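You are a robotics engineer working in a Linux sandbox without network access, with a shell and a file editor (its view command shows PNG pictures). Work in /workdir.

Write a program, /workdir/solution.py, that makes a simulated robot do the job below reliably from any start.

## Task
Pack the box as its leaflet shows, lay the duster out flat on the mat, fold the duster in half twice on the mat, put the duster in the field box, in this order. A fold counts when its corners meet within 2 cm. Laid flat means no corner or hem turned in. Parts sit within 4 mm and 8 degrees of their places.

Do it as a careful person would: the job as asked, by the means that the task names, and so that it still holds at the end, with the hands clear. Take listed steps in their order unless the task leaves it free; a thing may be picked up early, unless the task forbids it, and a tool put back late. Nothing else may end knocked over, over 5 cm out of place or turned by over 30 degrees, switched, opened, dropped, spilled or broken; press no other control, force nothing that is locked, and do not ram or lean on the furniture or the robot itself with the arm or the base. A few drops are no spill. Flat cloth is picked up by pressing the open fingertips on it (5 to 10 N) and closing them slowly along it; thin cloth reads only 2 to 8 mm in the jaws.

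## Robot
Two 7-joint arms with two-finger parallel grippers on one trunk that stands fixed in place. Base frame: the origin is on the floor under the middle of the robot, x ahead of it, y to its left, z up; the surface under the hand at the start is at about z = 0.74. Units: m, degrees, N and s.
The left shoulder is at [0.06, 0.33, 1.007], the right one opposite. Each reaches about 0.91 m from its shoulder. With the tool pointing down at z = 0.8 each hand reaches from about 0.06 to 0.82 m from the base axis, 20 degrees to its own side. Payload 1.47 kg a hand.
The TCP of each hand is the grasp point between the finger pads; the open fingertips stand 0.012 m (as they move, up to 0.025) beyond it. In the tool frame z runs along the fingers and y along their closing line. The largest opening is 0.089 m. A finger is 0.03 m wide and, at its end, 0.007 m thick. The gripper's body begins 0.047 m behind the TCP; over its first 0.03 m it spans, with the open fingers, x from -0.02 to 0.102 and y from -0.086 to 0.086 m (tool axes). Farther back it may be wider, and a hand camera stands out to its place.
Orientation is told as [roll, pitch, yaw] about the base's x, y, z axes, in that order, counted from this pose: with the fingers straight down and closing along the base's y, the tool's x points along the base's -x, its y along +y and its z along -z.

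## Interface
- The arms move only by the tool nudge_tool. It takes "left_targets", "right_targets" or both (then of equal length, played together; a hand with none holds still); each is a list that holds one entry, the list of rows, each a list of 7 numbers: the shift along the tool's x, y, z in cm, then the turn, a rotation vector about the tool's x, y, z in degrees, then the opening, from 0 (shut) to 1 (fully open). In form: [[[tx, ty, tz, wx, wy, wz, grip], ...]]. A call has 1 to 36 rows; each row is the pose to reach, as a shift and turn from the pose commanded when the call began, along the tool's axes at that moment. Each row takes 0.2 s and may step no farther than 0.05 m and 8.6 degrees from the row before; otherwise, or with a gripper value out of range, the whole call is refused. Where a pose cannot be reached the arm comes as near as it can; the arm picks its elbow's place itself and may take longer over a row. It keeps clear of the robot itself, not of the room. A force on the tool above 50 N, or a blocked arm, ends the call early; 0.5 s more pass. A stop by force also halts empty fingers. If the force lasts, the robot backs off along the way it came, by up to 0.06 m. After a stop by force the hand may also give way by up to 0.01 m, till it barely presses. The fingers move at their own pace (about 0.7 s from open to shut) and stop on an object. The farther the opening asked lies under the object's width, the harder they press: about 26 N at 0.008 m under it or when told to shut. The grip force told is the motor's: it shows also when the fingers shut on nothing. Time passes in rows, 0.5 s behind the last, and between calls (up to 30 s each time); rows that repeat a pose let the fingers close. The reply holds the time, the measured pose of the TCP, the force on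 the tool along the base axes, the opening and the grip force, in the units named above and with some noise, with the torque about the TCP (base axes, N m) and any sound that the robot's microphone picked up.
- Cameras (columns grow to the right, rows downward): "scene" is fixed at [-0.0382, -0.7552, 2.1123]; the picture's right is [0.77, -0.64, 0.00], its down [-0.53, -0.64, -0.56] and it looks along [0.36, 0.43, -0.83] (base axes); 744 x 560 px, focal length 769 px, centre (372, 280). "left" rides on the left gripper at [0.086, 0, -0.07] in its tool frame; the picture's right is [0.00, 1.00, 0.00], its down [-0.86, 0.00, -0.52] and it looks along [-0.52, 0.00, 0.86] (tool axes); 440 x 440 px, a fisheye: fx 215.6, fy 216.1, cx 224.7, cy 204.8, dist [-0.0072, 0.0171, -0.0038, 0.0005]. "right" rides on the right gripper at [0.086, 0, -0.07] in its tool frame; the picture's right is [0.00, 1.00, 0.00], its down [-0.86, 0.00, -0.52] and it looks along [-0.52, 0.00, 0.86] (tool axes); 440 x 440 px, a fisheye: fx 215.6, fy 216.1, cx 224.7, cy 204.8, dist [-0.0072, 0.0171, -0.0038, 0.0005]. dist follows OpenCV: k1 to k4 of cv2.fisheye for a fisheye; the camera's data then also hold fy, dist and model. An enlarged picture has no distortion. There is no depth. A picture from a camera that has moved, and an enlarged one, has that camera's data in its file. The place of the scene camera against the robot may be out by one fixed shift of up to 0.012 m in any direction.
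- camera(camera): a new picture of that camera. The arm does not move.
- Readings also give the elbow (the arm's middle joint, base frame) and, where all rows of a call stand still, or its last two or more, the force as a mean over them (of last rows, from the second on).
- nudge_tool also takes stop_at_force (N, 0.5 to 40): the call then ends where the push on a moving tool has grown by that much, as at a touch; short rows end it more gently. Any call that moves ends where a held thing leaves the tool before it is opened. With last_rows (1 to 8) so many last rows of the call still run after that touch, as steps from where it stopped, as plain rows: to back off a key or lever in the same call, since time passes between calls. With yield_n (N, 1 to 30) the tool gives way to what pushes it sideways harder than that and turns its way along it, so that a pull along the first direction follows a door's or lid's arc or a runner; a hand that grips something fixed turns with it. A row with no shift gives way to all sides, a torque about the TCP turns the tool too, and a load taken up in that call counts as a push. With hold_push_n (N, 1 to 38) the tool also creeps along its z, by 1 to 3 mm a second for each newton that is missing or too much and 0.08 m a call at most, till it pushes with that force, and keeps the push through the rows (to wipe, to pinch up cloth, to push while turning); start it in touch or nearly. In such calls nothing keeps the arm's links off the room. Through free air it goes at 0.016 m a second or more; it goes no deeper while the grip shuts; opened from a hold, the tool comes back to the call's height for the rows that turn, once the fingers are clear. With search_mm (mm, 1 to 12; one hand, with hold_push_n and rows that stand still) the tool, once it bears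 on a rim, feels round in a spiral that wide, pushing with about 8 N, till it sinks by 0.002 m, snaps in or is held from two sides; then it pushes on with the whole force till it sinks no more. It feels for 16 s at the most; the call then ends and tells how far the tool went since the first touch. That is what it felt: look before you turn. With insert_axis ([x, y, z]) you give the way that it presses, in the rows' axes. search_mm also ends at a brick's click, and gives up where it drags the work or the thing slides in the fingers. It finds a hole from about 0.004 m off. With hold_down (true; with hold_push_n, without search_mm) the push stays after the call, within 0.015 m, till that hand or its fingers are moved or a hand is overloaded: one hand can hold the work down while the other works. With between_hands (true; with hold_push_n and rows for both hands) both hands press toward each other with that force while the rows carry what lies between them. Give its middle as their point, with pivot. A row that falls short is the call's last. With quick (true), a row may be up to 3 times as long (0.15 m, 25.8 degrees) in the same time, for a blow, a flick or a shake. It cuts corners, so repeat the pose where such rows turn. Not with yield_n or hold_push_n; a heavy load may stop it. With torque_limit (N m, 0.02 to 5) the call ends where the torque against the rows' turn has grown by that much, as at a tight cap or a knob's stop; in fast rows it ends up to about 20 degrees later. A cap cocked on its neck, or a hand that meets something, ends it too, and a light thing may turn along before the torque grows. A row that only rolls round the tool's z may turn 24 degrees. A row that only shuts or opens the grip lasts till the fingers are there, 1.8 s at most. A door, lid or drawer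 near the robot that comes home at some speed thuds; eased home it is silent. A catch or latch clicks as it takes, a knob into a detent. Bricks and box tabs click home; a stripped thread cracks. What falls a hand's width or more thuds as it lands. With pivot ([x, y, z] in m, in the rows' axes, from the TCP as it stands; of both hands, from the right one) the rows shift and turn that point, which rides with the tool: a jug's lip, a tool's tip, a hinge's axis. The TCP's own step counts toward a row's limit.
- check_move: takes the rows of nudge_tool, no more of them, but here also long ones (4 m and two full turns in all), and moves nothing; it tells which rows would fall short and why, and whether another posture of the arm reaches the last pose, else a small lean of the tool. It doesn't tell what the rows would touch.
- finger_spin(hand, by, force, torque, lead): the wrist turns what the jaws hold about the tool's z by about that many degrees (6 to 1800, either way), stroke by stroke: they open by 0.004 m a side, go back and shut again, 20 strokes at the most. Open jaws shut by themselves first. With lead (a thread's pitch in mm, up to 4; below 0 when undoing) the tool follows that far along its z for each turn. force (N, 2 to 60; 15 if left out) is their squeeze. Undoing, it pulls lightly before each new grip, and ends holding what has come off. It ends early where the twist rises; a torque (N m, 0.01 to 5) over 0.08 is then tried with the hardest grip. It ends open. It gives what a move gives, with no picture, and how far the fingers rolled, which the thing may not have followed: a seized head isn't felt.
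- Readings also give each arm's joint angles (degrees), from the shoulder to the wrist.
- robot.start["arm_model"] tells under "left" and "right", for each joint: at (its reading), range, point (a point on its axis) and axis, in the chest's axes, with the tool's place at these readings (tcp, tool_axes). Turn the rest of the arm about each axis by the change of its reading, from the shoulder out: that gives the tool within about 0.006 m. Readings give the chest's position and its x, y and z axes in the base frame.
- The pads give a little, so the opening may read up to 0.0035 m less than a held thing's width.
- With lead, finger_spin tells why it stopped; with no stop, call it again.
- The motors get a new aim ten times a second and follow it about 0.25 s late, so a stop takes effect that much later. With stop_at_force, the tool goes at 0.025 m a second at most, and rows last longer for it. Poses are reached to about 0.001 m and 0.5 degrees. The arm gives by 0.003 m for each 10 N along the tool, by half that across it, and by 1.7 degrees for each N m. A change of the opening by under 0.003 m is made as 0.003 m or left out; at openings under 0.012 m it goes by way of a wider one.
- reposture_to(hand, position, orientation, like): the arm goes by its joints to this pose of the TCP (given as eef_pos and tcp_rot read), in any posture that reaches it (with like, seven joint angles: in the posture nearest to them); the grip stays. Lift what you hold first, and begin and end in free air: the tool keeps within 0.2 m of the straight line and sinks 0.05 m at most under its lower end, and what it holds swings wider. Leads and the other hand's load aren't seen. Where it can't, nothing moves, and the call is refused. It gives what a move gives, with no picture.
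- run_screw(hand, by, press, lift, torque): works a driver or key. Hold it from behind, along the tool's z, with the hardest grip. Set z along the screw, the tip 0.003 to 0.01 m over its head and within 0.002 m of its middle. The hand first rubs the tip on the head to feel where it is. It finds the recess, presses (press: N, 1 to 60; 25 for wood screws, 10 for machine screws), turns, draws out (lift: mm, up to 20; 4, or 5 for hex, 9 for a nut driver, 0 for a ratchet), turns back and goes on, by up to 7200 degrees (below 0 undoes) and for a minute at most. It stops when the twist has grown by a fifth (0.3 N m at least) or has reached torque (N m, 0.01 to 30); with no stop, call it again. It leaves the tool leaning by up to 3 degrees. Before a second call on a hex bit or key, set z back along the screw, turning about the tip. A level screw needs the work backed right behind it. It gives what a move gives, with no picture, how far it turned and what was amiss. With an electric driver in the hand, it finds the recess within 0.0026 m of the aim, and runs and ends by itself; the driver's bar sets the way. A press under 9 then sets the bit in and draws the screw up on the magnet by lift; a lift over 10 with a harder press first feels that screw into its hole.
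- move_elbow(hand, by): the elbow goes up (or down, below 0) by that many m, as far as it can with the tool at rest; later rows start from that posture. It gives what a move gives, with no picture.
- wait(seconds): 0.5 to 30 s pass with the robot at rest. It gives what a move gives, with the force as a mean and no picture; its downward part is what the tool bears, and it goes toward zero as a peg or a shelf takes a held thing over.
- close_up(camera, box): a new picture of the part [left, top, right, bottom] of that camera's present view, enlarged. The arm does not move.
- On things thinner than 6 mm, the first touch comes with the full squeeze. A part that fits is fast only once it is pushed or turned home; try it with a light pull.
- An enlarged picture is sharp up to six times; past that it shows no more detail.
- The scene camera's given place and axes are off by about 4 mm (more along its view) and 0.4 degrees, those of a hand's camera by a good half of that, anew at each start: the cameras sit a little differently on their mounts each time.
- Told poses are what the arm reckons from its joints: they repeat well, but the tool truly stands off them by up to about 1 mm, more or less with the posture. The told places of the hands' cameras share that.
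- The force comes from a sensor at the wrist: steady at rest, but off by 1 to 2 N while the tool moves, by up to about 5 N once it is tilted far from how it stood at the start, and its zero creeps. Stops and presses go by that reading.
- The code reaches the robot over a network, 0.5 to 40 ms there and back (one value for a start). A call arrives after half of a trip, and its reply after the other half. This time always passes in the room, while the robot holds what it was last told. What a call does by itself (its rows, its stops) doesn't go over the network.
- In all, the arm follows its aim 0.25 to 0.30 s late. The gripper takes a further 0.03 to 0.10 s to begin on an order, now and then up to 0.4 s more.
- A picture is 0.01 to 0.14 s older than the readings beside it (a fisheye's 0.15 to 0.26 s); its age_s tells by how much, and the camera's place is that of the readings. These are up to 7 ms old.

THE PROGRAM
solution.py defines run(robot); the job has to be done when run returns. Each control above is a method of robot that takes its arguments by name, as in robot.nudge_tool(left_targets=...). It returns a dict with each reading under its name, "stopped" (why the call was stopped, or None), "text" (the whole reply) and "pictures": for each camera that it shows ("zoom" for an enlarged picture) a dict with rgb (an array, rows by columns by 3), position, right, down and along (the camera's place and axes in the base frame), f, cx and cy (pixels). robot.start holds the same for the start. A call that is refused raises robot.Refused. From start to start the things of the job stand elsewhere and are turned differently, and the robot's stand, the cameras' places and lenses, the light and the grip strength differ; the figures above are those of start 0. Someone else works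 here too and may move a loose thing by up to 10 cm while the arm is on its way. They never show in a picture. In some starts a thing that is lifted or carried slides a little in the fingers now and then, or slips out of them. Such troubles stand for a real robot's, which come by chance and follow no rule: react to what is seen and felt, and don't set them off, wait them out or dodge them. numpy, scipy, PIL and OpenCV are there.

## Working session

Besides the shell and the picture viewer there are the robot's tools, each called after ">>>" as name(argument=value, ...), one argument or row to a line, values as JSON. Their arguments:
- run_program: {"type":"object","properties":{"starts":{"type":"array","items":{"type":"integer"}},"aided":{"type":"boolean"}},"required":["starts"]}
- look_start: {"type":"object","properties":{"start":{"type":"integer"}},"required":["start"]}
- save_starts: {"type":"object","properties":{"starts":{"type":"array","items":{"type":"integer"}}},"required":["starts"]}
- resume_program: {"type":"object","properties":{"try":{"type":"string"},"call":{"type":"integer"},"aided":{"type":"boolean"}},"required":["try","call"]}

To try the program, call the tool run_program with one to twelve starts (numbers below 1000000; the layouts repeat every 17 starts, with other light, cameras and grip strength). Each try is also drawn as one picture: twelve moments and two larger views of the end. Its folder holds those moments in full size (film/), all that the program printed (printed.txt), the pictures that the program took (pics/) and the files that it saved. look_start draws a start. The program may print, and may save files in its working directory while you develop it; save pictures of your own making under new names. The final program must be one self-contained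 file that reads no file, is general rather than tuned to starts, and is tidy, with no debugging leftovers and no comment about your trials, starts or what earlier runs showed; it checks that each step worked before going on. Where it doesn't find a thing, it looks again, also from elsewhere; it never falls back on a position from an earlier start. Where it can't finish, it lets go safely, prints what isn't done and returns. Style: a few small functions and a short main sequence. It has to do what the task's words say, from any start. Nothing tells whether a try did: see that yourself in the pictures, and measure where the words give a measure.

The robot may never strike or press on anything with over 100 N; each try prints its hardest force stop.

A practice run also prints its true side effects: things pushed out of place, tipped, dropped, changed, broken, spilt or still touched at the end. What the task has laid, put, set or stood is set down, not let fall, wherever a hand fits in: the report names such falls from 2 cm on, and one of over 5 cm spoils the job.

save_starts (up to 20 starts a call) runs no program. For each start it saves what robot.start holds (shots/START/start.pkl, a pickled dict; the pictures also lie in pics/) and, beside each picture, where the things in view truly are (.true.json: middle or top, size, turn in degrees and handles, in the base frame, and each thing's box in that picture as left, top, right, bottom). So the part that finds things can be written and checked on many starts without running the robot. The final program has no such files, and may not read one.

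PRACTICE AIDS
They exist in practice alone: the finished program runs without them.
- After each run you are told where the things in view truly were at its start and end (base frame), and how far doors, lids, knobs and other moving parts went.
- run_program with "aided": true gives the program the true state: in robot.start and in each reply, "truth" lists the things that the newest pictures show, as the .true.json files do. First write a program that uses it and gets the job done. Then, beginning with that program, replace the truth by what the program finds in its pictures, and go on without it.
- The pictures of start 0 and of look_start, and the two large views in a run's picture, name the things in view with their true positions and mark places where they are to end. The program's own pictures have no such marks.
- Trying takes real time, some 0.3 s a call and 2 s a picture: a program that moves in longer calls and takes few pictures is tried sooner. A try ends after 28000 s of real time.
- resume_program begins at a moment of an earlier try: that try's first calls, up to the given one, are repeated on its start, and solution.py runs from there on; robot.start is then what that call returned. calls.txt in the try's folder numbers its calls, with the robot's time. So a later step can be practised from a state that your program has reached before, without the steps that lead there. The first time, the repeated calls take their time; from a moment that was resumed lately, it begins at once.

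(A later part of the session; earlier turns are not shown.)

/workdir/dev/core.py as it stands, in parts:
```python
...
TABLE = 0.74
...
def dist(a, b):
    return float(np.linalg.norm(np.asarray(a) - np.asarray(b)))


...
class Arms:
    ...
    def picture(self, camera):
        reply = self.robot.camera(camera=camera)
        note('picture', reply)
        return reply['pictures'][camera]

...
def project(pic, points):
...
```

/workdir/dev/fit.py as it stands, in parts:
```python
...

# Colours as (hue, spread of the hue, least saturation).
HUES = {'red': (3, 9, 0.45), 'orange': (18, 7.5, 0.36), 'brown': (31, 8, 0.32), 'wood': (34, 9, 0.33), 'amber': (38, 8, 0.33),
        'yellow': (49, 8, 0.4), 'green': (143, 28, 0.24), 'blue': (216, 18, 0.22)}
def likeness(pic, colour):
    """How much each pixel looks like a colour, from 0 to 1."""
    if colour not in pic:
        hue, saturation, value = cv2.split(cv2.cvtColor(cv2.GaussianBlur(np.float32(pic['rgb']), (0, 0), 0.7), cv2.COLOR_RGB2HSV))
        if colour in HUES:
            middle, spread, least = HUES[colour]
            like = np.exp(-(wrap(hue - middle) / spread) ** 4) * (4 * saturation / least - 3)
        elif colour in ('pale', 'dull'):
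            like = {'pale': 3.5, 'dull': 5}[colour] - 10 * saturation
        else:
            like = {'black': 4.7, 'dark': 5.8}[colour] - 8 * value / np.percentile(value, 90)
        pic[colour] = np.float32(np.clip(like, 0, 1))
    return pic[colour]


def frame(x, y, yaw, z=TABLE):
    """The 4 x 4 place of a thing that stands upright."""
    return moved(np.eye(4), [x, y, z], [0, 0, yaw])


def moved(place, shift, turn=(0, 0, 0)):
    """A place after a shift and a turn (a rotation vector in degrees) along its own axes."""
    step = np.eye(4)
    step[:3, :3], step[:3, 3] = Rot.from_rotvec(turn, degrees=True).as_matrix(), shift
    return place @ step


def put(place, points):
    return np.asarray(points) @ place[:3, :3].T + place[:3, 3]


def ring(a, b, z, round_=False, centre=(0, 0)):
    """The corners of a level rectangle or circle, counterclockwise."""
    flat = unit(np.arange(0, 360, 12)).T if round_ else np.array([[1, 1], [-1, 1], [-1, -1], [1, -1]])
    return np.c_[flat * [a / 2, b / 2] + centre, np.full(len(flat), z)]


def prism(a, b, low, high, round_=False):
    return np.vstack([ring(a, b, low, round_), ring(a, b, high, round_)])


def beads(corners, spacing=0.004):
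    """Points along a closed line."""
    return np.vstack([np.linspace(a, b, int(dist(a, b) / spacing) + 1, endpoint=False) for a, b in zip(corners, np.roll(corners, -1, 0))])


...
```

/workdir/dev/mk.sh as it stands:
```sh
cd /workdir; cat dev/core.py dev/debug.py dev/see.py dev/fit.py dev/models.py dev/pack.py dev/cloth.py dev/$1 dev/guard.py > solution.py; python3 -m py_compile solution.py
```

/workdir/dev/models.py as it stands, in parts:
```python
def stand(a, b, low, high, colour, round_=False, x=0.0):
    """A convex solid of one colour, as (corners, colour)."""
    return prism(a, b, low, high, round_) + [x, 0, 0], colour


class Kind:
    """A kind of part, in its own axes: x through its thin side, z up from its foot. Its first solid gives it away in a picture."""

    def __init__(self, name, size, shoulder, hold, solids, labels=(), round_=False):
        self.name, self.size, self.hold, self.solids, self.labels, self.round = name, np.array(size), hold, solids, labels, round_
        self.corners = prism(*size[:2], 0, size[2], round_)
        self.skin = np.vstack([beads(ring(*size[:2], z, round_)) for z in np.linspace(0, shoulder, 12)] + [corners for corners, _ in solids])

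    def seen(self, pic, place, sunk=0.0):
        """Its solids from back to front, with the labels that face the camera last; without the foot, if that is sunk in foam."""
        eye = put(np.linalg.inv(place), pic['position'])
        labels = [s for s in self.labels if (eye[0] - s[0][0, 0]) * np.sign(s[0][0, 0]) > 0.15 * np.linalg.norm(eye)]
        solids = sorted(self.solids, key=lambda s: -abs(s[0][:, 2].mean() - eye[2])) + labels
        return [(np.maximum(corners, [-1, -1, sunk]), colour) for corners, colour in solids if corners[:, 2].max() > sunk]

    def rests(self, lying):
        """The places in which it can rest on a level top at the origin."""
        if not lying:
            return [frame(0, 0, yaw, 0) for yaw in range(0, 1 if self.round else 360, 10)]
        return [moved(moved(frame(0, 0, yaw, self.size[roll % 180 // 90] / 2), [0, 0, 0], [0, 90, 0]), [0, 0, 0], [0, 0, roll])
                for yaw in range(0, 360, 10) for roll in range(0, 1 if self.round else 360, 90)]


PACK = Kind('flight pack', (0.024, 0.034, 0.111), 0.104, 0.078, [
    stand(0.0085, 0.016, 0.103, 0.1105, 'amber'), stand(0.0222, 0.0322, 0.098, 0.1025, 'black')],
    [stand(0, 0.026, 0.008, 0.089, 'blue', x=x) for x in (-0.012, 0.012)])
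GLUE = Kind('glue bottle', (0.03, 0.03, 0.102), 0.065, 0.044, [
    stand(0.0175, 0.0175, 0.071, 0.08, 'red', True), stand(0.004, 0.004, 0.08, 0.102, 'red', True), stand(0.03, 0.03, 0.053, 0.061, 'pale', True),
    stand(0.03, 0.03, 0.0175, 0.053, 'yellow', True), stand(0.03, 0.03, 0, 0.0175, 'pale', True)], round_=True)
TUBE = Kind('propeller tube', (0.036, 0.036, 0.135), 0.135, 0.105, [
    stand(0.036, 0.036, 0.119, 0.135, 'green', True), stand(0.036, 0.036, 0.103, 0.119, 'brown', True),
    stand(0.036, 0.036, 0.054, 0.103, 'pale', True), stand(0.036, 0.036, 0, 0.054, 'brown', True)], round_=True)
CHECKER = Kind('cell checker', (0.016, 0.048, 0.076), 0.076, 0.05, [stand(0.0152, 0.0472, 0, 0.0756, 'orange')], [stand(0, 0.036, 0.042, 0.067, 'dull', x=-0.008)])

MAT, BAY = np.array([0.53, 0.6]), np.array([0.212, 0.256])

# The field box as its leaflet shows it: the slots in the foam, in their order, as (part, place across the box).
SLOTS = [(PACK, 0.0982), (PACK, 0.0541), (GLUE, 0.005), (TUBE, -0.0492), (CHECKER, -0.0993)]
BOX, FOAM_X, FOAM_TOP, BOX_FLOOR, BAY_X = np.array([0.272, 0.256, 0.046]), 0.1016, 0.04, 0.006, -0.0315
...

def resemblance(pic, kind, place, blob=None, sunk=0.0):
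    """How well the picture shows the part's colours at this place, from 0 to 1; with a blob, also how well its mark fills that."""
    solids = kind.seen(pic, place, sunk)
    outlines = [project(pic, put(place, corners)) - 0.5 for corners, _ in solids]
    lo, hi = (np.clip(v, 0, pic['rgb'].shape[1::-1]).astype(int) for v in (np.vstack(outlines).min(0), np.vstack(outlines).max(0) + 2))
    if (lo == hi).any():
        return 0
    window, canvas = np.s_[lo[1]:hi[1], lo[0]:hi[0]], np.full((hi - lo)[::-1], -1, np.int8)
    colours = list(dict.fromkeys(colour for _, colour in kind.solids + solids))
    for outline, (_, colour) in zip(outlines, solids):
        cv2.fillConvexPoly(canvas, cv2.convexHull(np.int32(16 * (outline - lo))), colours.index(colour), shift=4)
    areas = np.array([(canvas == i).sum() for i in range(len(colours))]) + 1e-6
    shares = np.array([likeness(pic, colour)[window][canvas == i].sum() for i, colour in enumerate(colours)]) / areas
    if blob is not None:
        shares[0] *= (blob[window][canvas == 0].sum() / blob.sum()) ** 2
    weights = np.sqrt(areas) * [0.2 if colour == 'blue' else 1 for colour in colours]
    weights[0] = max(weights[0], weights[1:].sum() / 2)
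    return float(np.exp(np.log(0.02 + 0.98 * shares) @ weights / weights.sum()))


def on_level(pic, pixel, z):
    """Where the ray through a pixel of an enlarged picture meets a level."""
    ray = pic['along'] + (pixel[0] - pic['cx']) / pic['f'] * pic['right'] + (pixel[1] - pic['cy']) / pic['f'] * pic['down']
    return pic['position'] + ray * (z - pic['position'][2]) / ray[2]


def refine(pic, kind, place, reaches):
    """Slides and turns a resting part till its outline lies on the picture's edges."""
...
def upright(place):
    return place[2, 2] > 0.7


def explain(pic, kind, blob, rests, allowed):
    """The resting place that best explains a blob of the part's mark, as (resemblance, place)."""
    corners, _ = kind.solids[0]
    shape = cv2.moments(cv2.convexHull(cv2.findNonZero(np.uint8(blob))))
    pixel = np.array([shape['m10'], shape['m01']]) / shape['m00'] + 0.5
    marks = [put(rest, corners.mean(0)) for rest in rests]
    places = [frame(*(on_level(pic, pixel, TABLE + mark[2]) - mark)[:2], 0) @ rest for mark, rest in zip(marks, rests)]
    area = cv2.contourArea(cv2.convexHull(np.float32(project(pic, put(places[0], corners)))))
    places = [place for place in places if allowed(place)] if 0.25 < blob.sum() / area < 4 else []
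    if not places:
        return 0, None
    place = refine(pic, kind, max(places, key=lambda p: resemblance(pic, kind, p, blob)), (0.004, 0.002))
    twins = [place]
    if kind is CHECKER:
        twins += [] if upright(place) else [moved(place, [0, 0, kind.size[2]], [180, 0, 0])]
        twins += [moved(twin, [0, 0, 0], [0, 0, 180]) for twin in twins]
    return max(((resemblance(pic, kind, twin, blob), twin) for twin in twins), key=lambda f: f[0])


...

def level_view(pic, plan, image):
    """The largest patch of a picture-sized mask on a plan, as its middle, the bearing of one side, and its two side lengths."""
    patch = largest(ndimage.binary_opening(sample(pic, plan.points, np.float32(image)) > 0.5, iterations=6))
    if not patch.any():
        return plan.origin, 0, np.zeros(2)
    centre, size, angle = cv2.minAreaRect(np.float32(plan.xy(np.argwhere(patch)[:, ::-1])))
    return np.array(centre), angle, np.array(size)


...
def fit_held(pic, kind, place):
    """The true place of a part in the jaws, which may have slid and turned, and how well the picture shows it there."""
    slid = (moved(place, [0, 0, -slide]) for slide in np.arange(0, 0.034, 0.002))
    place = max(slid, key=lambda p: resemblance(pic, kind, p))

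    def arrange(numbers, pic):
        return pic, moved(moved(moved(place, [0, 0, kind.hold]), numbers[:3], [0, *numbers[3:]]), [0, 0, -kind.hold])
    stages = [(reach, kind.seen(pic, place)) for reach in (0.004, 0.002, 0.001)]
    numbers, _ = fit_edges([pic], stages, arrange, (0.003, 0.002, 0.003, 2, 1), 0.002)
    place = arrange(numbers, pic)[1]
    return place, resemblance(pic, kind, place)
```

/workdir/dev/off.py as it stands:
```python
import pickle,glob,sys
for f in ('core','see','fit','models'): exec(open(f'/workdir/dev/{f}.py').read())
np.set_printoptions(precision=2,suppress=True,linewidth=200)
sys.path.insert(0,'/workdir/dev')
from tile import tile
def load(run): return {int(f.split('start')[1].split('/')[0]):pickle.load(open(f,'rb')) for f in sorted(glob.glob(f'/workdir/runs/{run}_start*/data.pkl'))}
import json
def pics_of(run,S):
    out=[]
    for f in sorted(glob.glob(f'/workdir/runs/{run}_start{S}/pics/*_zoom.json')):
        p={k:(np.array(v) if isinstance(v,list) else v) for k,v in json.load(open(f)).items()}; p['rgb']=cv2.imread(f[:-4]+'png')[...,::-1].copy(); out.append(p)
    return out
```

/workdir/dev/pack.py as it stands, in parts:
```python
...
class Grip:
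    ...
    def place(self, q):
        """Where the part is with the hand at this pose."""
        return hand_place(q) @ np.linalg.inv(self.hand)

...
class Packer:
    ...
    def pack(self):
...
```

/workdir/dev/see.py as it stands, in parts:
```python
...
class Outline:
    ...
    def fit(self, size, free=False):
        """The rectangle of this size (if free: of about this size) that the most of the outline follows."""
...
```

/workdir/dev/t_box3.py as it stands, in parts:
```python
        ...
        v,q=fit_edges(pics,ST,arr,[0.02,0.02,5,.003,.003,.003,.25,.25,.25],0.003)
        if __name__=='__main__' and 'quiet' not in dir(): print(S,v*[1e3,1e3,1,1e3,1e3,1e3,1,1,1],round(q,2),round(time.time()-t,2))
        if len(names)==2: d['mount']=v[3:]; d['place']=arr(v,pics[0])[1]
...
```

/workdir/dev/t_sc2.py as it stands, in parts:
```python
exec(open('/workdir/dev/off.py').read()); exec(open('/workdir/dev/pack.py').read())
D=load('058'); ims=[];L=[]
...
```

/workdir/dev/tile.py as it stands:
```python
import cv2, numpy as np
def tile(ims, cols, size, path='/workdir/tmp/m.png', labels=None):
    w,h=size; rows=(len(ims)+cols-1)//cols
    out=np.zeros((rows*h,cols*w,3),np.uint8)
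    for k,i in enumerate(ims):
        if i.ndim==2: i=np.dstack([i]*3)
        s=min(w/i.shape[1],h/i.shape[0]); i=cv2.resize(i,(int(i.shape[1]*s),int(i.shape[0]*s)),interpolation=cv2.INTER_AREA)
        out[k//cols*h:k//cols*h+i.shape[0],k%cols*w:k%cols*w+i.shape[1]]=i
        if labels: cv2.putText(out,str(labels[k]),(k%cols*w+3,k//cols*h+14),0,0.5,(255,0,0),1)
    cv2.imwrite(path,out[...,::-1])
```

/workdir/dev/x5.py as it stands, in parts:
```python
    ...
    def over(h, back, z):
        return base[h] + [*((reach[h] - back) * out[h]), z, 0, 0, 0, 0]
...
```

View /workdir/tmp/m.png

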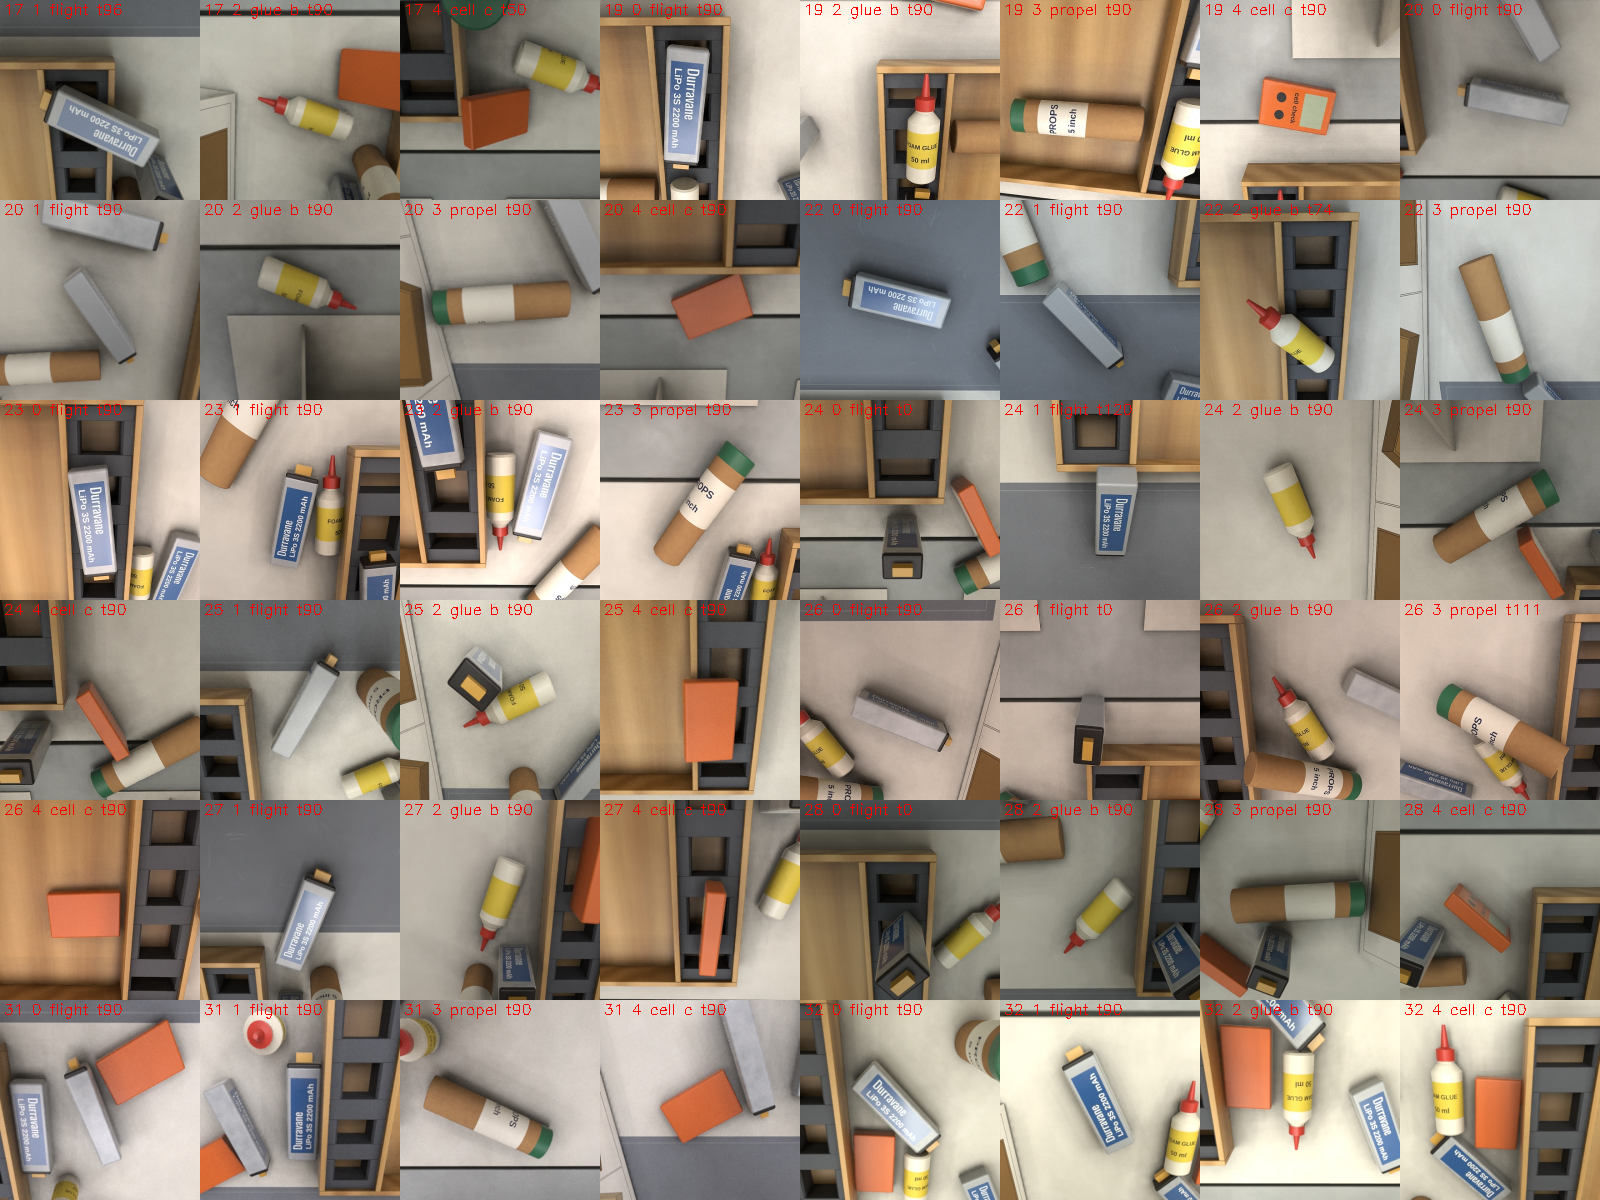

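```bash
cd /workdir && cp dev/models.py dev/models_058.py && cp dev/pack.py dev/pack_058.py && python3 - <<'EOF'
s=open('dev/models.py').read()
a=s.index('class Kind:'); b=s.index('GLUE = Kind')
s=s[:a]+'''class Kind:
    """A kind of part, in its own axes: x through its thin side, z up from its foot. Its marks give it away in a picture."""

    def __init__(self, name, size, shoulder, hold, solids, labels=(), body=(), marks=(), round_=False):
        self.name, self.size, self.hold, self.round = name, np.array(size), hold, round_
        self.solids, self.labels, self.body, self.marks = solids, labels, list(body), [solids[0][1], *marks]
        self.corners, self.middle = prism(*size[:2], 0, size[2], round_), np.array([0, 0, size[2] / 2])
        self.skin = np.vstack([beads(ring(*size[:2], z, round_)) for z in np.linspace(0, shoulder, 12)] + [corners for corners, _ in solids])

    def seen(self, pic, place, sunk=0.0):
        """Its solids from back to front, with the labels that face the camera last; without the foot, if that is sunk in foam.
        A body of no clear colour counts only where the part has fallen over."""
        eye = (pic['position'] - place[:3, 3]) @ place[:3, :3]
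        labels = [s for s in self.labels if (eye[0] - s[0][0, 0]) * np.sign(s[0][0, 0]) > 0.15 * np.linalg.norm(eye)]
        solids = sorted(self.solids + self.body * (not upright(place)), key=lambda s: -abs((s[0][0, 2] + s[0][-1, 2]) / 2 - eye[2])) + labels
        return [(np.maximum(corners, [-1, -1, sunk]), colour) for corners, colour in solids if corners[-1, 2] > sunk]

    def rests(self, tilt, level=0.0):
        """The places in which it has this tilt and its lowest corner on a level over the table."""
        yaws = range(0, 360, 5 if tilt else 360 if self.round else 10)
        places = [moved(moved(frame(0, 0, yaw, 0), [0, 0, 0], [0, tilt, 0]), [0, 0, 0], [0, 0, roll])
                  for yaw in yaws for roll in ((0, 90) if tilt and not self.round else (0,))]
        return [frame(0, 0, 0, TABLE + level - put(place, self.corners)[:, 2].min()) @ place for place in places]

    def twins(self, place):
        """The places in which it differs from this one by its label alone."""
        ends = [place, moved(place, 2 * self.middle, [180, 0, 0])]
        return ends + [moved(end, [0, 0, 0], [0, 0, 180]) for end in ends] if len(self.labels) == 1 else [place]


PACK = Kind('flight pack', (0.024, 0.034, 0.111), 0.104, 0.078, [
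    stand(0.0085, 0.016, 0.103, 0.1105, 'amber'), stand(0.0222, 0.0322, 0.098, 0.1025, 'black')],
    [stand(0, 0.026, 0.008, 0.089, 'blue', x=x) for x in (-0.012, 0.012)], [stand(0.0232, 0.0332, 0, 0.1, 'grey')], ['blue'])
'''+s[b:]
a=s.index('def resemblance'); b=s.index('def on_level')
s=s[:a]+'''def resemblance(pic, kind, place, sunk=0.0):
    """How well the picture shows the part's colours at this place, and how well its outlines, both from 0 to 1."""
    solids = kind.seen(pic, place, sunk)
    outlines = [cv2.convexHull(np.float32(project(pic, put(place, corners)) - 0.5))[:, 0] for corners, _ in solids]
    lo, hi = (np.clip(v, 0, pic['rgb'].shape[1::-1]).astype(int) for v in (np.vstack(outlines).min(0), np.vstack(outlines).max(0) + 2))
    if (hi - lo < 4).any():
        return 0, 0
    window, canvas = np.s_[lo[1]:hi[1], lo[0]:hi[0]], np.zeros((hi - lo)[::-1], np.uint8)
    colours = list(dict.fromkeys(colour for _, colour in kind.solids + solids))
    for outline, (_, colour) in zip(outlines, solids):
        cv2.fillConvexPoly(canvas, np.int32(16 * (outline - lo)), 1 + colours.index(colour), shift=4)
    areas = np.array([np.count_nonzero(canvas == i) for i in range(1, len(colours) + 1)]) + 1e-6
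    shares = np.array([likeness(pic, colour)[window][canvas == i].sum() for i, colour in enumerate(colours, 1)]) / areas
    faint = np.isin(colours, ('blue', 'grey'))
    weights = np.sqrt(areas) * np.where(faint, 0.3, 1)
    weights[0] = max(weights[0], weights[1:].sum() / 2 * (areas[0] > 20))
    return float(np.exp(np.log(np.maximum(shares, np.where(faint, 0.3, 0.03))) @ weights / weights.sum())), support(pic, outlines)


def evidence(pics, kind, place):
    """How sure these pictures make it that the part is at this place, from 0 to 1."""
    return float(np.prod([resemblance(pic, kind, place) for pic in pics]) ** (0.5 / len(pics)))


'''+s[b:]
a=s.index('def explain'); b=s.index('def level_view')
s=s[:a]+'''def guesses(pic, kind, rests, mark, hidden=()):
    """For each blob of a mark's colour, outside these outlines, the resting places that would show the mark there."""
    mask = np.uint8(likeness(pic, mark) > 0.5)
    for outline in hidden:
        cv2.fillConvexPoly(mask, cv2.convexHull(np.int32(project(pic, outline))), 0)
    labels, _ = ndimage.label(ndimage.binary_opening(mask))
    solids = [corners for corners, colour in kind.solids[:1] + list(kind.labels) if colour == mark]
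    for label in 1 + np.flatnonzero(np.bincount(labels.ravel())[1:] > 20):
        shape = cv2.moments(cv2.convexHull(cv2.findNonZero(np.uint8(labels == label))))
        pixel, places = np.array([shape['m10'], shape['m01']]) / shape['m00'] + 0.5, []
        for rest in rests:
            corners = max((put(rest, corners) for corners in solids), key=lambda c: c[:, 2].sum())
            shift = on_level(pic, pixel, corners[:, 2].mean()) - corners.mean(0)
            if 0.3 < shape['m00'] / (cv2.contourArea(cv2.convexHull(np.float32(project(pic, corners + shift)))) + 1) < 2.5:
                places.append(rest + np.outer([*shift, 0], [0, 0, 0, 1]))
        yield places


def best_twin(pics, kind, place):
    return max(((evidence(pics, kind, twin), twin) for twin in kind.twins(place)), key=lambda found: found[0])


def find_standing(pic, kind, allowed):
    """The places where parts of this kind stand on the table, as (evidence, place), the surest first."""
    blobs = ([place for place in places if allowed(place)] for places in guesses(pic, kind, kind.rests(0), kind.marks[0]))
    found = [best_twin([pic], kind, refine(pic, kind, max(places, key=lambda p: evidence([pic], kind, p)), (0.004, 0.002))) for places in blobs if places]
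    return sorted(found, key=lambda f: -f[0])


def find_fallen(pic, kind, allowed, hidden):
    """The places, on the table or on the box, where parts of this kind may have come to rest, as (evidence, place), the surest first."""
    rests = [rest for tilt, level in RESTS for rest in kind.rests(tilt, level)]
    blobs = ([place for place in places if allowed(place)] for mark in kind.marks for places in guesses(pic, kind, rests, mark, hidden))
    found = [max(((evidence([pic], kind, place), place) for place in places), key=lambda f: f[0]) for places in blobs if places]
    return sorted(found, key=lambda f: -f[0])


def settle(pics, kind, place):
    """Shifts and turns a part in every way till it best suits pictures from different sides; the place is as the first one shows it."""
    middle = put(place, kind.middle)

    def at(numbers):
        turn = moved(np.eye(4), middle + numbers[:3] / 1000, numbers[3:])
        return turn @ frame(*-middle[:2], 0, -middle[2]) @ place
    ray = (middle - pics[0]['position']) / dist(middle, pics[0]['position'])
    numbers = max((np.r_[ray * depth, 0, 0, 0] for depth in range(-48, 49, 3)), key=lambda n: evidence(pics, kind, at(n)))
    for step in (1, 0.5):
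        simplex = numbers + np.vstack([np.zeros(6), step * np.diag([3, 3, 5, 10, 10, 4])])
        numbers = optimize.minimize(lambda n: -evidence(pics, kind, at(n)), numbers, method='Nelder-Mead', options={'initial_simplex': simplex, 'maxfev': 120}).x
    return best_twin(pics, kind, at(numbers))


'''+s[b:]
s=s.replace("# The field box as its leaflet","# How a fallen part may rest, as (tilt, level over the table).\nRESTS = [(0, 0), (0, 0.04), (25, 0), (60, 0), (90, 0), (90, 0.04), (120, 0)]\n\n# The field box as its leaflet")
s=s.replace("place = max(slid, key=lambda p: resemblance(pic, kind, p))","place = max(slid, key=lambda p: resemblance(pic, kind, p)[0])").replace("return place, resemblance(pic, kind, place)\n","return place, resemblance(pic, kind, place)[0]\n")
open('dev/models.py','w').write(s)
s=open('dev/fit.py').read()
s=s.replace("elif colour in ('pale', 'dull'):\n            like = {'pale': 3.5, 'dull': 5}[colour]","elif colour in ('pale', 'grey', 'dull'):\n            like = {'pale': 3.5, 'grey': 4, 'dull': 5}[colour]")
s=s.replace('''def frame(x, y''','''def support(pic, outlines):
    """How well the picture's edges run along these closed lines of pixels, from 0 to 1."""
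    if 'edges' not in pic:
        down, right = np.gradient(cv2.GaussianBlur(np.sqrt(np.float32(pic['rgb'])), (0, 0), 1.2), axis=(0, 1))
        slope = right + 1j * down
        pic['edges'] = np.pad((slope ** 2).sum(2) / ((abs(slope) ** 2).sum(2) + EDGE ** 2), 1)
    loops = [outline @ [1, 1j] for outline in outlines]
    starts, sides = np.concatenate(loops), np.concatenate([np.append(loop[1:], loop[0]) - loop for loop in loops]) + 1e-9
    points = starts[:, None] + sides[:, None] * np.linspace(0.05, 0.95, 10)
    rows, columns = (np.clip(v + 1.5, 0, n - 1).astype(int) for v, n in zip((points.imag, points.real), pic['edges'].shape))
    along = -(pic['edges'][rows, columns] * (np.conj(sides) / sides)[:, None]).real
    return float(along.clip(0).mean(1) @ abs(sides) / abs(sides).sum())


def frame(x, y''')
s=s.replace("# Colours as","EDGE = 0.12\n# Colours as")
open('dev/fit.py','w').write(s)
EOF
cat > dev/t_fall.py <<'EOF'
exec(open('/workdir/dev/off.py').read()); exec(open('/workdir/dev/pack.py').read())
import time
K={k.name:k for k,_ in SLOTS}
def overlay(pic,kind,pl):
    im=pic['rgb'].copy()
    if pl is not None:
        for co,_ in kind.seen(pic,pl): cv2.polylines(im,[cv2.convexHull(np.int32(16*(project(pic,put(pl,co))-.5)))],True,(0,255,0),1,cv2.LINE_AA,4)
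    return im
def job(a):
    s,name,pics,t=a; kind=K[t['name']]; c=np.array(t['centre']); t0=time.time()
    allowed=lambda pl: dist(put(pl,kind.middle)[:2],c[:2])<0.04
    F=[settle(v,kind,pl) for v in (pics,pics[::-1]) for sc,pl in find_fallen(v[0],kind,allowed,())[:1]]
    if not F: return f"{s} {name} {kind.name[:6]} NONE",pics[0]['rgb'],0
    sc,pl=max(F,key=lambda f:f[0]); tilt=np.degrees(np.arccos(pl[2,2])); e=(put(pl,kind.middle)-c)*1000
    return f"{s} {name[5:]} {kind.name[:6]} {sc:.2f} e{np.round(e).astype(int).tolist()} tilt {tilt:.0f}/{t['tilt']} {[round(f[0],2) for f in F]} {time.time()-t0:.1f}s",overlay(pics[0],kind,pl),np.linalg.norm(e)<4 and min(abs(tilt-t['tilt']),abs(180-tilt-t['tilt']))<6
if __name__=='__main__':
    D=load('059'); J=[]
    for s,d in D.items():
        for name in dict.fromkeys(k['name'] for k in d if k['name'].startswith('close')):
            ks=[k for k in d if k['name']==name]; J.append((s,name,[k['pic'] for k in ks],ks[0]['what']))
    from multiprocessing import Pool
    R=Pool(2).map(job,J)
    print(sum(r[2] for r in R),len(R)); print('good:',sorted(float(r[0].split()[-9 if 0 else 3+(r[0].split()[2] in('glue','cell'))]) for r in R if r[2]))
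    for r in R:
        if not r[2]: print(r[0])
    B=[r for r in R if not r[2]]
    tile([r[1] for r in B],6,(260,260),labels=[r[0][:20] for r in B])
EOF
time python3 dev/t_fall.py
```

```text
35 48
good: [0.73, 0.74, 0.75, 0.77, 0.77, 0.78, 0.78, 0.78, 0.78, 0.78, 0.79, 0.79, 0.79, 0.79, 0.79, 0.8, 0.8, 0.82, 0.82, 0.82, 0.83, 0.83, 0.83, 0.84, 0.84, 0.84, 0.87, 0.87, 0.87, 0.88, 0.89, 0.9, 0.9, 0.93, 0.97]
17 4 cell c 0.52 e[1, 13, 40] tilt 5/50 [0.52, 0.44] 0.6s
19 0 flight 0.82 e[0, 0, 8] tilt 104/90 [0.7, 0.82] 1.7s
20 1 flight 0.77 e[1, 2, -7] tilt 89/90 [0.57, 0.77] 0.8s
20 2 glue b 0.24 e[11, -3, -13] tilt 62/90 [0.24] 0.4s
20 4 cell c 0.50 e[-1, 16, 51] tilt 6/90 [0.5, 0.47] 0.7s
23 1 flight 0.78 e[0, 1, 3] tilt 96/90 [0.78, 0.4] 1.4s
24 1 flight 0.81 e[0, -1, -7] tilt 125/120 [0.81, 0.51] 1.1s
25 4 cell c 0.59 e[-1, 6, -23] tilt 9/90 [0.58, 0.59] 0.6s
26 3 propel 0.57 e[0, -3, -11] tilt 100/111 [0.53, 0.57] 0.6s
26 4 cell c 0.59 e[5, 5, 10] tilt 85/90 [0.59, 0.54] 2.5s
28 3 propel 0.72 e[3, 0, -2] tilt 83/90 [0.71, 0.72] 0.5s
31 4 cell c 0.49 e[-2, -16, 56] tilt 7/90 [0.49, 0.48] 0.6s
32 4 cell c 0.65 e[-18, 13, 31] tilt 4/90 [0.5, 0.65] 0.6s
real	0m22.905s
user	0m44.448s
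sys	0m0.318s
```

```bash
cd /workdir && python3 - <<'EOF'
s=open('dev/models.py').read()
a=s.index('def find_fallen'); b=s.index('def level_view')
s=s[:a]+'''def find_fallen(pic, kind, allowed, hidden):
    """The places, on the table or on the box, where parts of this kind may have come to rest, as (evidence, place), the surest first."""
    blobs = ([place for place in places if allowed(place)] for (tilt, level), mark in itertools.product(RESTS, kind.marks)
             for places in guesses(pic, kind, kind.rests(tilt, level), mark, hidden))
    found = [max(((evidence([pic], kind, place), place) for place in places), key=lambda f: f[0]) for places in blobs if places]
    return sorted(found, key=lambda f: -f[0])


def settle(pics, kind, place):
    """Shifts and turns a part in every way till it best suits pictures from different sides; returns (evidence, place)."""
    def at(numbers):
        return moved(moved(moved(place, kind.middle), numbers[:3] / 1000, numbers[3:]), -kind.middle)
    numbers = np.zeros(6)
    for step in (1, -0.7, 0.4):
        options = {'initial_simplex': numbers + np.vstack([np.zeros(6), step * np.array([4, 4, 4, 8, 8, 10]) * np.eye(6)]), 'maxfev': 100}
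        numbers = optimize.minimize(lambda n: -evidence(pics, kind, at(n)), numbers, method='Nelder-Mead', options=options).x
    return best_twin(pics, kind, at(numbers))


def find_in_space(pics, kind, allowed, hidden):
    """The place of a part that rests in any way, from pictures from two sides, as (evidence, place)."""
    starts = []
    for pic in pics:
        for _, place in find_fallen(pic, kind, allowed, hidden)[:6]:
            ray = np.outer([*(put(place, kind.middle) - pic['position']), 0], [0, 0, 0, 1])
            starts.append(max(((evidence(pics, kind, p), p) for p in (place + t * ray for t in np.linspace(-0.1, 0.1, 15))), key=lambda f: f[0]))
    return max((settle(pics, kind, place) for _, place in sorted(starts, key=lambda f: -f[0])[:3]), key=lambda f: f[0], default=(0, None))


'''+s[b:]
s=s.replace("""            if 0.3 < shape['m00'] / (cv2.contourArea(cv2.convexHull(np.float32(project(pic, corners + shift)))) + 1) < 2.5:
""","""            size = np.sqrt(cv2.contourArea(cv2.convexHull(np.float32(project(pic, corners + shift)))))
            if 0.6 * size < np.sqrt(shape['m00']) < 1.1 * size + 6:
""")
open('dev/models.py','w').write(s)
s=open('dev/t_fall.py').read()
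s=s.replace("""    F=[settle(v,kind,pl) for v in (pics,pics[::-1]) for sc,pl in find_fallen(v[0],kind,allowed,())[:1]]
    if not F: return""","""    F=[find_in_space(pics,kind,allowed,())]
    if F[0][1] is None: return""")
open('dev/t_fall.py','w').write(s)
EOF
time python3 dev/t_fall.py
```

```text
41 48
good: [0.72, 0.74, 0.75, 0.76, 0.76, 0.78, 0.78, 0.78, 0.78, 0.78, 0.79, 0.79, 0.79, 0.79, 0.8, 0.8, 0.8, 0.8, 0.82, 0.82, 0.83, 0.83, 0.83, 0.83, 0.83, 0.84, 0.84, 0.87, 0.87, 0.87, 0.88, 0.89, 0.89, 0.9, 0.91, 0.91, 0.92, 0.93, 0.96, 0.97, 0.97]
17 4 cell c 0.63 e[-3, 11, -40] tilt 88/50 [0.63] 0.7s
19 2 glue b 0.74 e[1, -4, 4] tilt 84/90 [0.74] 0.8s
20 1 flight 0.83 e[0, 2, -7] tilt 91/90 [0.83] 1.2s
20 2 glue b 0.27 e[7, -2, -11] tilt 82/90 [0.27] 0.8s
26 3 propel 0.56 e[0, -4, -12] tilt 99/111 [0.56] 0.9s
26 4 cell c 0.66 e[4, -10, 27] tilt 90/90 [0.66] 2.3s
32 4 cell c 0.79 e[-1, -12, 35] tilt 29/90 [0.79] 0.7s
real	0m29.726s
user	0m58.147s
sys	0m0.329s
```

View /workdir/tmp/m.png

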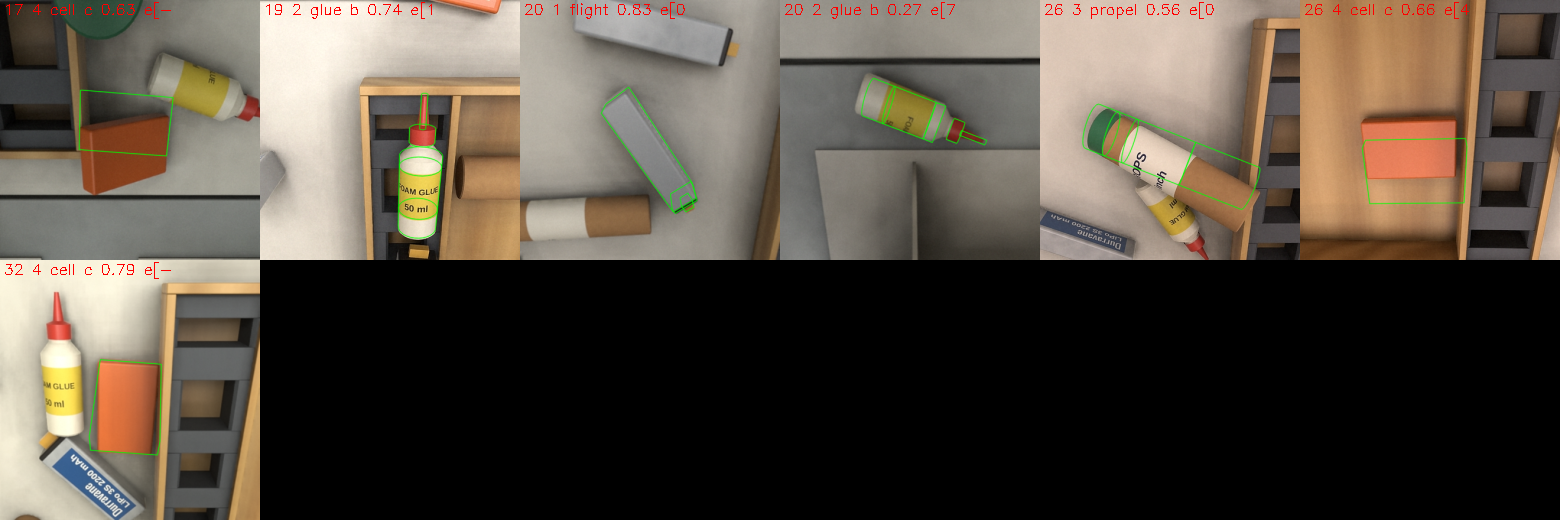

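```bash
cd /workdir && cat > dev/t_wb.py <<'EOF'
exec(open('/workdir/dev/off.py').read()); exec(open('/workdir/dev/pack.py').read())
D=load('059')
def hsv(rgb): return cv2.cvtColor(cv2.GaussianBlur(np.float32(rgb),(0,0),0.7),cv2.COLOR_RGB2HSV)
for s,d in D.items():
    pic=d[0]['pic']; f=np.float32(pic['rgb']).reshape(-1,3); lo=f.min(1); w=np.median(f[(lo>np.percentile(lo,70))&(f.max(1)<253)],0); g=w.mean()/w
    out=f"{s} white {w}"
    box=d[0]['box']
    for gain in (1,g):
        oh=[];wh=[]
        for k in d:
            H=hsv(k['pic']['rgb']*gain)
            T=[t for t in k['things'] if t['name']=='cell checker' and 'centre' in t]
            if T and k['name'][:4] in('clos','surv'):
                u,v=project(k['pic'],np.array(T[0]['centre'])).astype(int)
                if 8<u<H.shape[1]-8 and 8<v<H.shape[0]-8:
                    p=H[v-6:v+7,u-6:u+7].reshape(-1,3); p=p[(p[:,1]>0.35)&(p[:,0]<30)]; oh+=list(p[:,0])
            m=(H[...,1]>0.33)&(H[...,0]>5)&(H[...,0]<45)
            if k['name']=='survey1':
                poly=np.zeros(m.shape,np.uint8); cv2.fillConvexPoly(poly,cv2.convexHull(np.int32(project(k['pic'],put(box,ring(*BOX))))),1); wh+=list(H[m&(poly>0)][:,0])
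        out+=f" | orange {np.percentile(oh,[3,50,97]).round(0) if oh else None} wood {np.percentile(wh,[8,15,50]).round(0)}"
    print(out)
EOF
python3 dev/t_wb.py
```

```text
17 white [171. 169. 157.] | orange [20. 20. 21.] wood [32. 32. 34.] | orange [19. 20. 20.] wood [30. 31. 33.]
19 white [247. 238. 222.] | orange [13. 20. 24.] wood [29. 30. 32.] | orange [18. 20. 24.] wood [29. 30. 32.]
20 white [175. 169. 158.] | orange [15. 17. 18.] wood [30. 31. 32.] | orange [13. 15. 18.] wood [30. 31. 33.]
22 white [188. 191. 187.] | orange [17. 18. 20.] wood [32. 33. 35.] | orange [16. 17. 19.] wood [31. 31. 33.]
23 white [247. 229. 214.] | orange [17. 18. 18.] wood [28. 28. 30.] | orange [17. 18. 19.] wood [31. 31. 33.]
24 white [191. 183. 167.] | orange [16. 18. 19.] wood [30. 31. 32.] | orange [14. 16. 19.] wood [30. 31. 33.]
25 white [203. 197. 183.] | orange [18. 19. 20.] wood [26. 31. 33.] | orange [17. 19. 20.] wood [24. 30. 33.]
26 white [214. 193. 178.] | orange [15. 17. 17.] wood [25. 27. 29.] | orange [15. 18. 19.] wood [28. 30. 32.]
27 white [215. 206. 193.] | orange [17. 18. 19.] wood [29. 30. 32.] | orange [16. 18. 20.] wood [30. 31. 33.]
28 white [145. 143. 131.] | orange [18. 19. 20.] wood [33. 33. 35.] | orange [16. 18. 19.] wood [31. 32. 34.]
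31 white [218. 209. 202.] | orange [15. 18. 19.] wood [28. 29. 31.] | orange [15. 19. 20.] wood [30. 31. 32.]
32 white [239. 231. 209.] | orange [17. 18. 19.] wood [32. 32. 34.] | orange [15. 16. 18.] wood [31. 32. 34.]
```

```bash
cd /workdir && python3 - <<'EOF'
s=open('dev/fit.py').read()
s=s.replace("'orange': (18, 7.5, 0.36)","'orange': (17.5, 7, 0.36)")
s=s.replace('''def support(''','''def colour_gains(pic):
    """The factors that take the camera's colour cast out, by the pale table in a picture."""
    least = pic['rgb'].min(2)
    white = np.median(pic['rgb'][(least >= np.percentile(least, 70)) & (least <= np.percentile(least, 95))], 0)
    return np.float32(white.mean() / white)


def support(''')
open('dev/fit.py','w').write(s)
s=open('dev/models.py').read()
s=s.replace("""    return float(np.prod([resemblance(pic, kind, place) for pic in pics]) ** (0.5 / len(pics)))""","""    below = max(0, TABLE - 0.003 - put(place, kind.corners)[:, 2].min())
    return float(np.prod([resemblance(pic, kind, place) for pic in pics]) ** (0.5 / len(pics))) - 20 * below""")
open('dev/models.py','w').write(s)
s=open('dev/off.py').read()
s+='''
def balance(D):
    for d in D.values():
        g=colour_gains(d[0]['pic'])
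        for k in d: k['pic']['rgb']=np.uint8(np.clip(k['pic']['rgb']*g,0,255))
    return D
'''
open('dev/off.py','w').write(s)
s=open('dev/t_fall.py').read()
s=s.replace("D=load('059')","D=balance(load('059'))").replace("overlay(pics[0],kind,pl)","np.hstack([overlay(p,kind,pl)[:400,:400] for p in pics if 1]) if all(min(p['rgb'].shape[:2])>=400 for p in pics) else np.hstack([cv2.resize(overlay(p,kind,pl),(400,400)) for p in pics])").replace("6,(260,260)","3,(520,260)")
open('dev/t_fall.py','w').write(s)
EOF
time python3 dev/t_fall.py
```

```text
44 48
good: [0.74, 0.75, 0.76, 0.76, 0.78, 0.78, 0.78, 0.78, 0.78, 0.78, 0.78, 0.79, 0.79, 0.8, 0.8, 0.81, 0.82, 0.82, 0.82, 0.83, 0.83, 0.83, 0.83, 0.83, 0.83, 0.83, 0.83, 0.84, 0.85, 0.86, 0.86, 0.87, 0.87, 0.88, 0.89, 0.89, 0.9, 0.91, 0.93, 0.94, 0.95, 0.96, 0.97, 0.97]
17 4 cell c 0.75 e[-3, 2, -4] tilt 61/50 [0.75] 0.8s
19 0 flight 0.78 e[1, 19, -7] tilt 98/90 [0.78] 2.2s
20 1 flight 0.75 e[0, 2, -6] tilt 90/90 [np.float64(0.75)] 1.4s
20 2 glue b 0.23 e[7, 7, 29] tilt 59/90 [0.23] 1.0s
real	0m31.903s
user	1m1.929s
sys	0m0.376s
```

View /workdir/tmp/m.png

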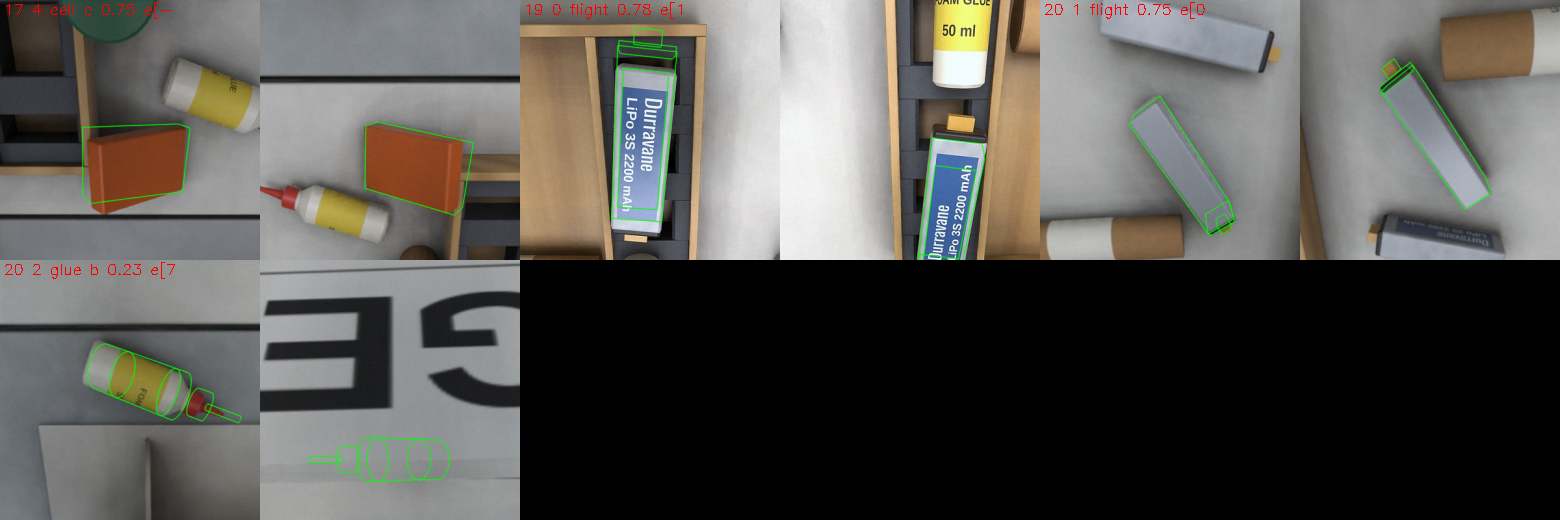

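```bash
cd /workdir && python3 - <<'EOF'
exec(open('/workdir/dev/off.py').read())
D=load('059')
seen=set()
for k in D[20]:
    for t in k['things']:
        if t['name'] not in seen and ('leaflet' in t['name'] or 'chart' in t['name']): seen.add(t['name']); print(t)
P=pics_of('059',20)
ims=[k['pic']['rgb'] for k in D[20] if k['name'] in('survey0','survey1','survey2')]+[cv2.imread('/workdir/shots/3/pics/000_scene.png')[100:560,150:700,::-1]]
tile(ims,4,(420,420))
EOF
grep -h "leaflet\|chart" runs/058_start*/printed.txt | head -2; grep -o "motor leaflet[^;]*" -h runs/058_start*/*.txt | sort | uniq -c
```

```text
{'name': 'field box leaflet', 'centre': [0.851, -0.352, 0.873], 'size': [0.42, 0.193, 0.265], 'yaw': -82.0, 'tilt': 0, 'foot_top_z': [0.74, 1.005]}
{'name': 'motor leaflet', 'centre': [0.763, -0.764, 0.873], 'size': [0.42, 0.193, 0.265], 'yaw': 0.0, 'tilt': 0, 'foot_top_z': [0.74, 1.005]}
{'name': 'charging chart', 'centre': [0.243, -0.764, 0.873], 'size': [0.42, 0.193, 0.265], 'yaw': 0.0, 'tilt': 0, 'foot_top_z': [0.74, 1.005]}
```

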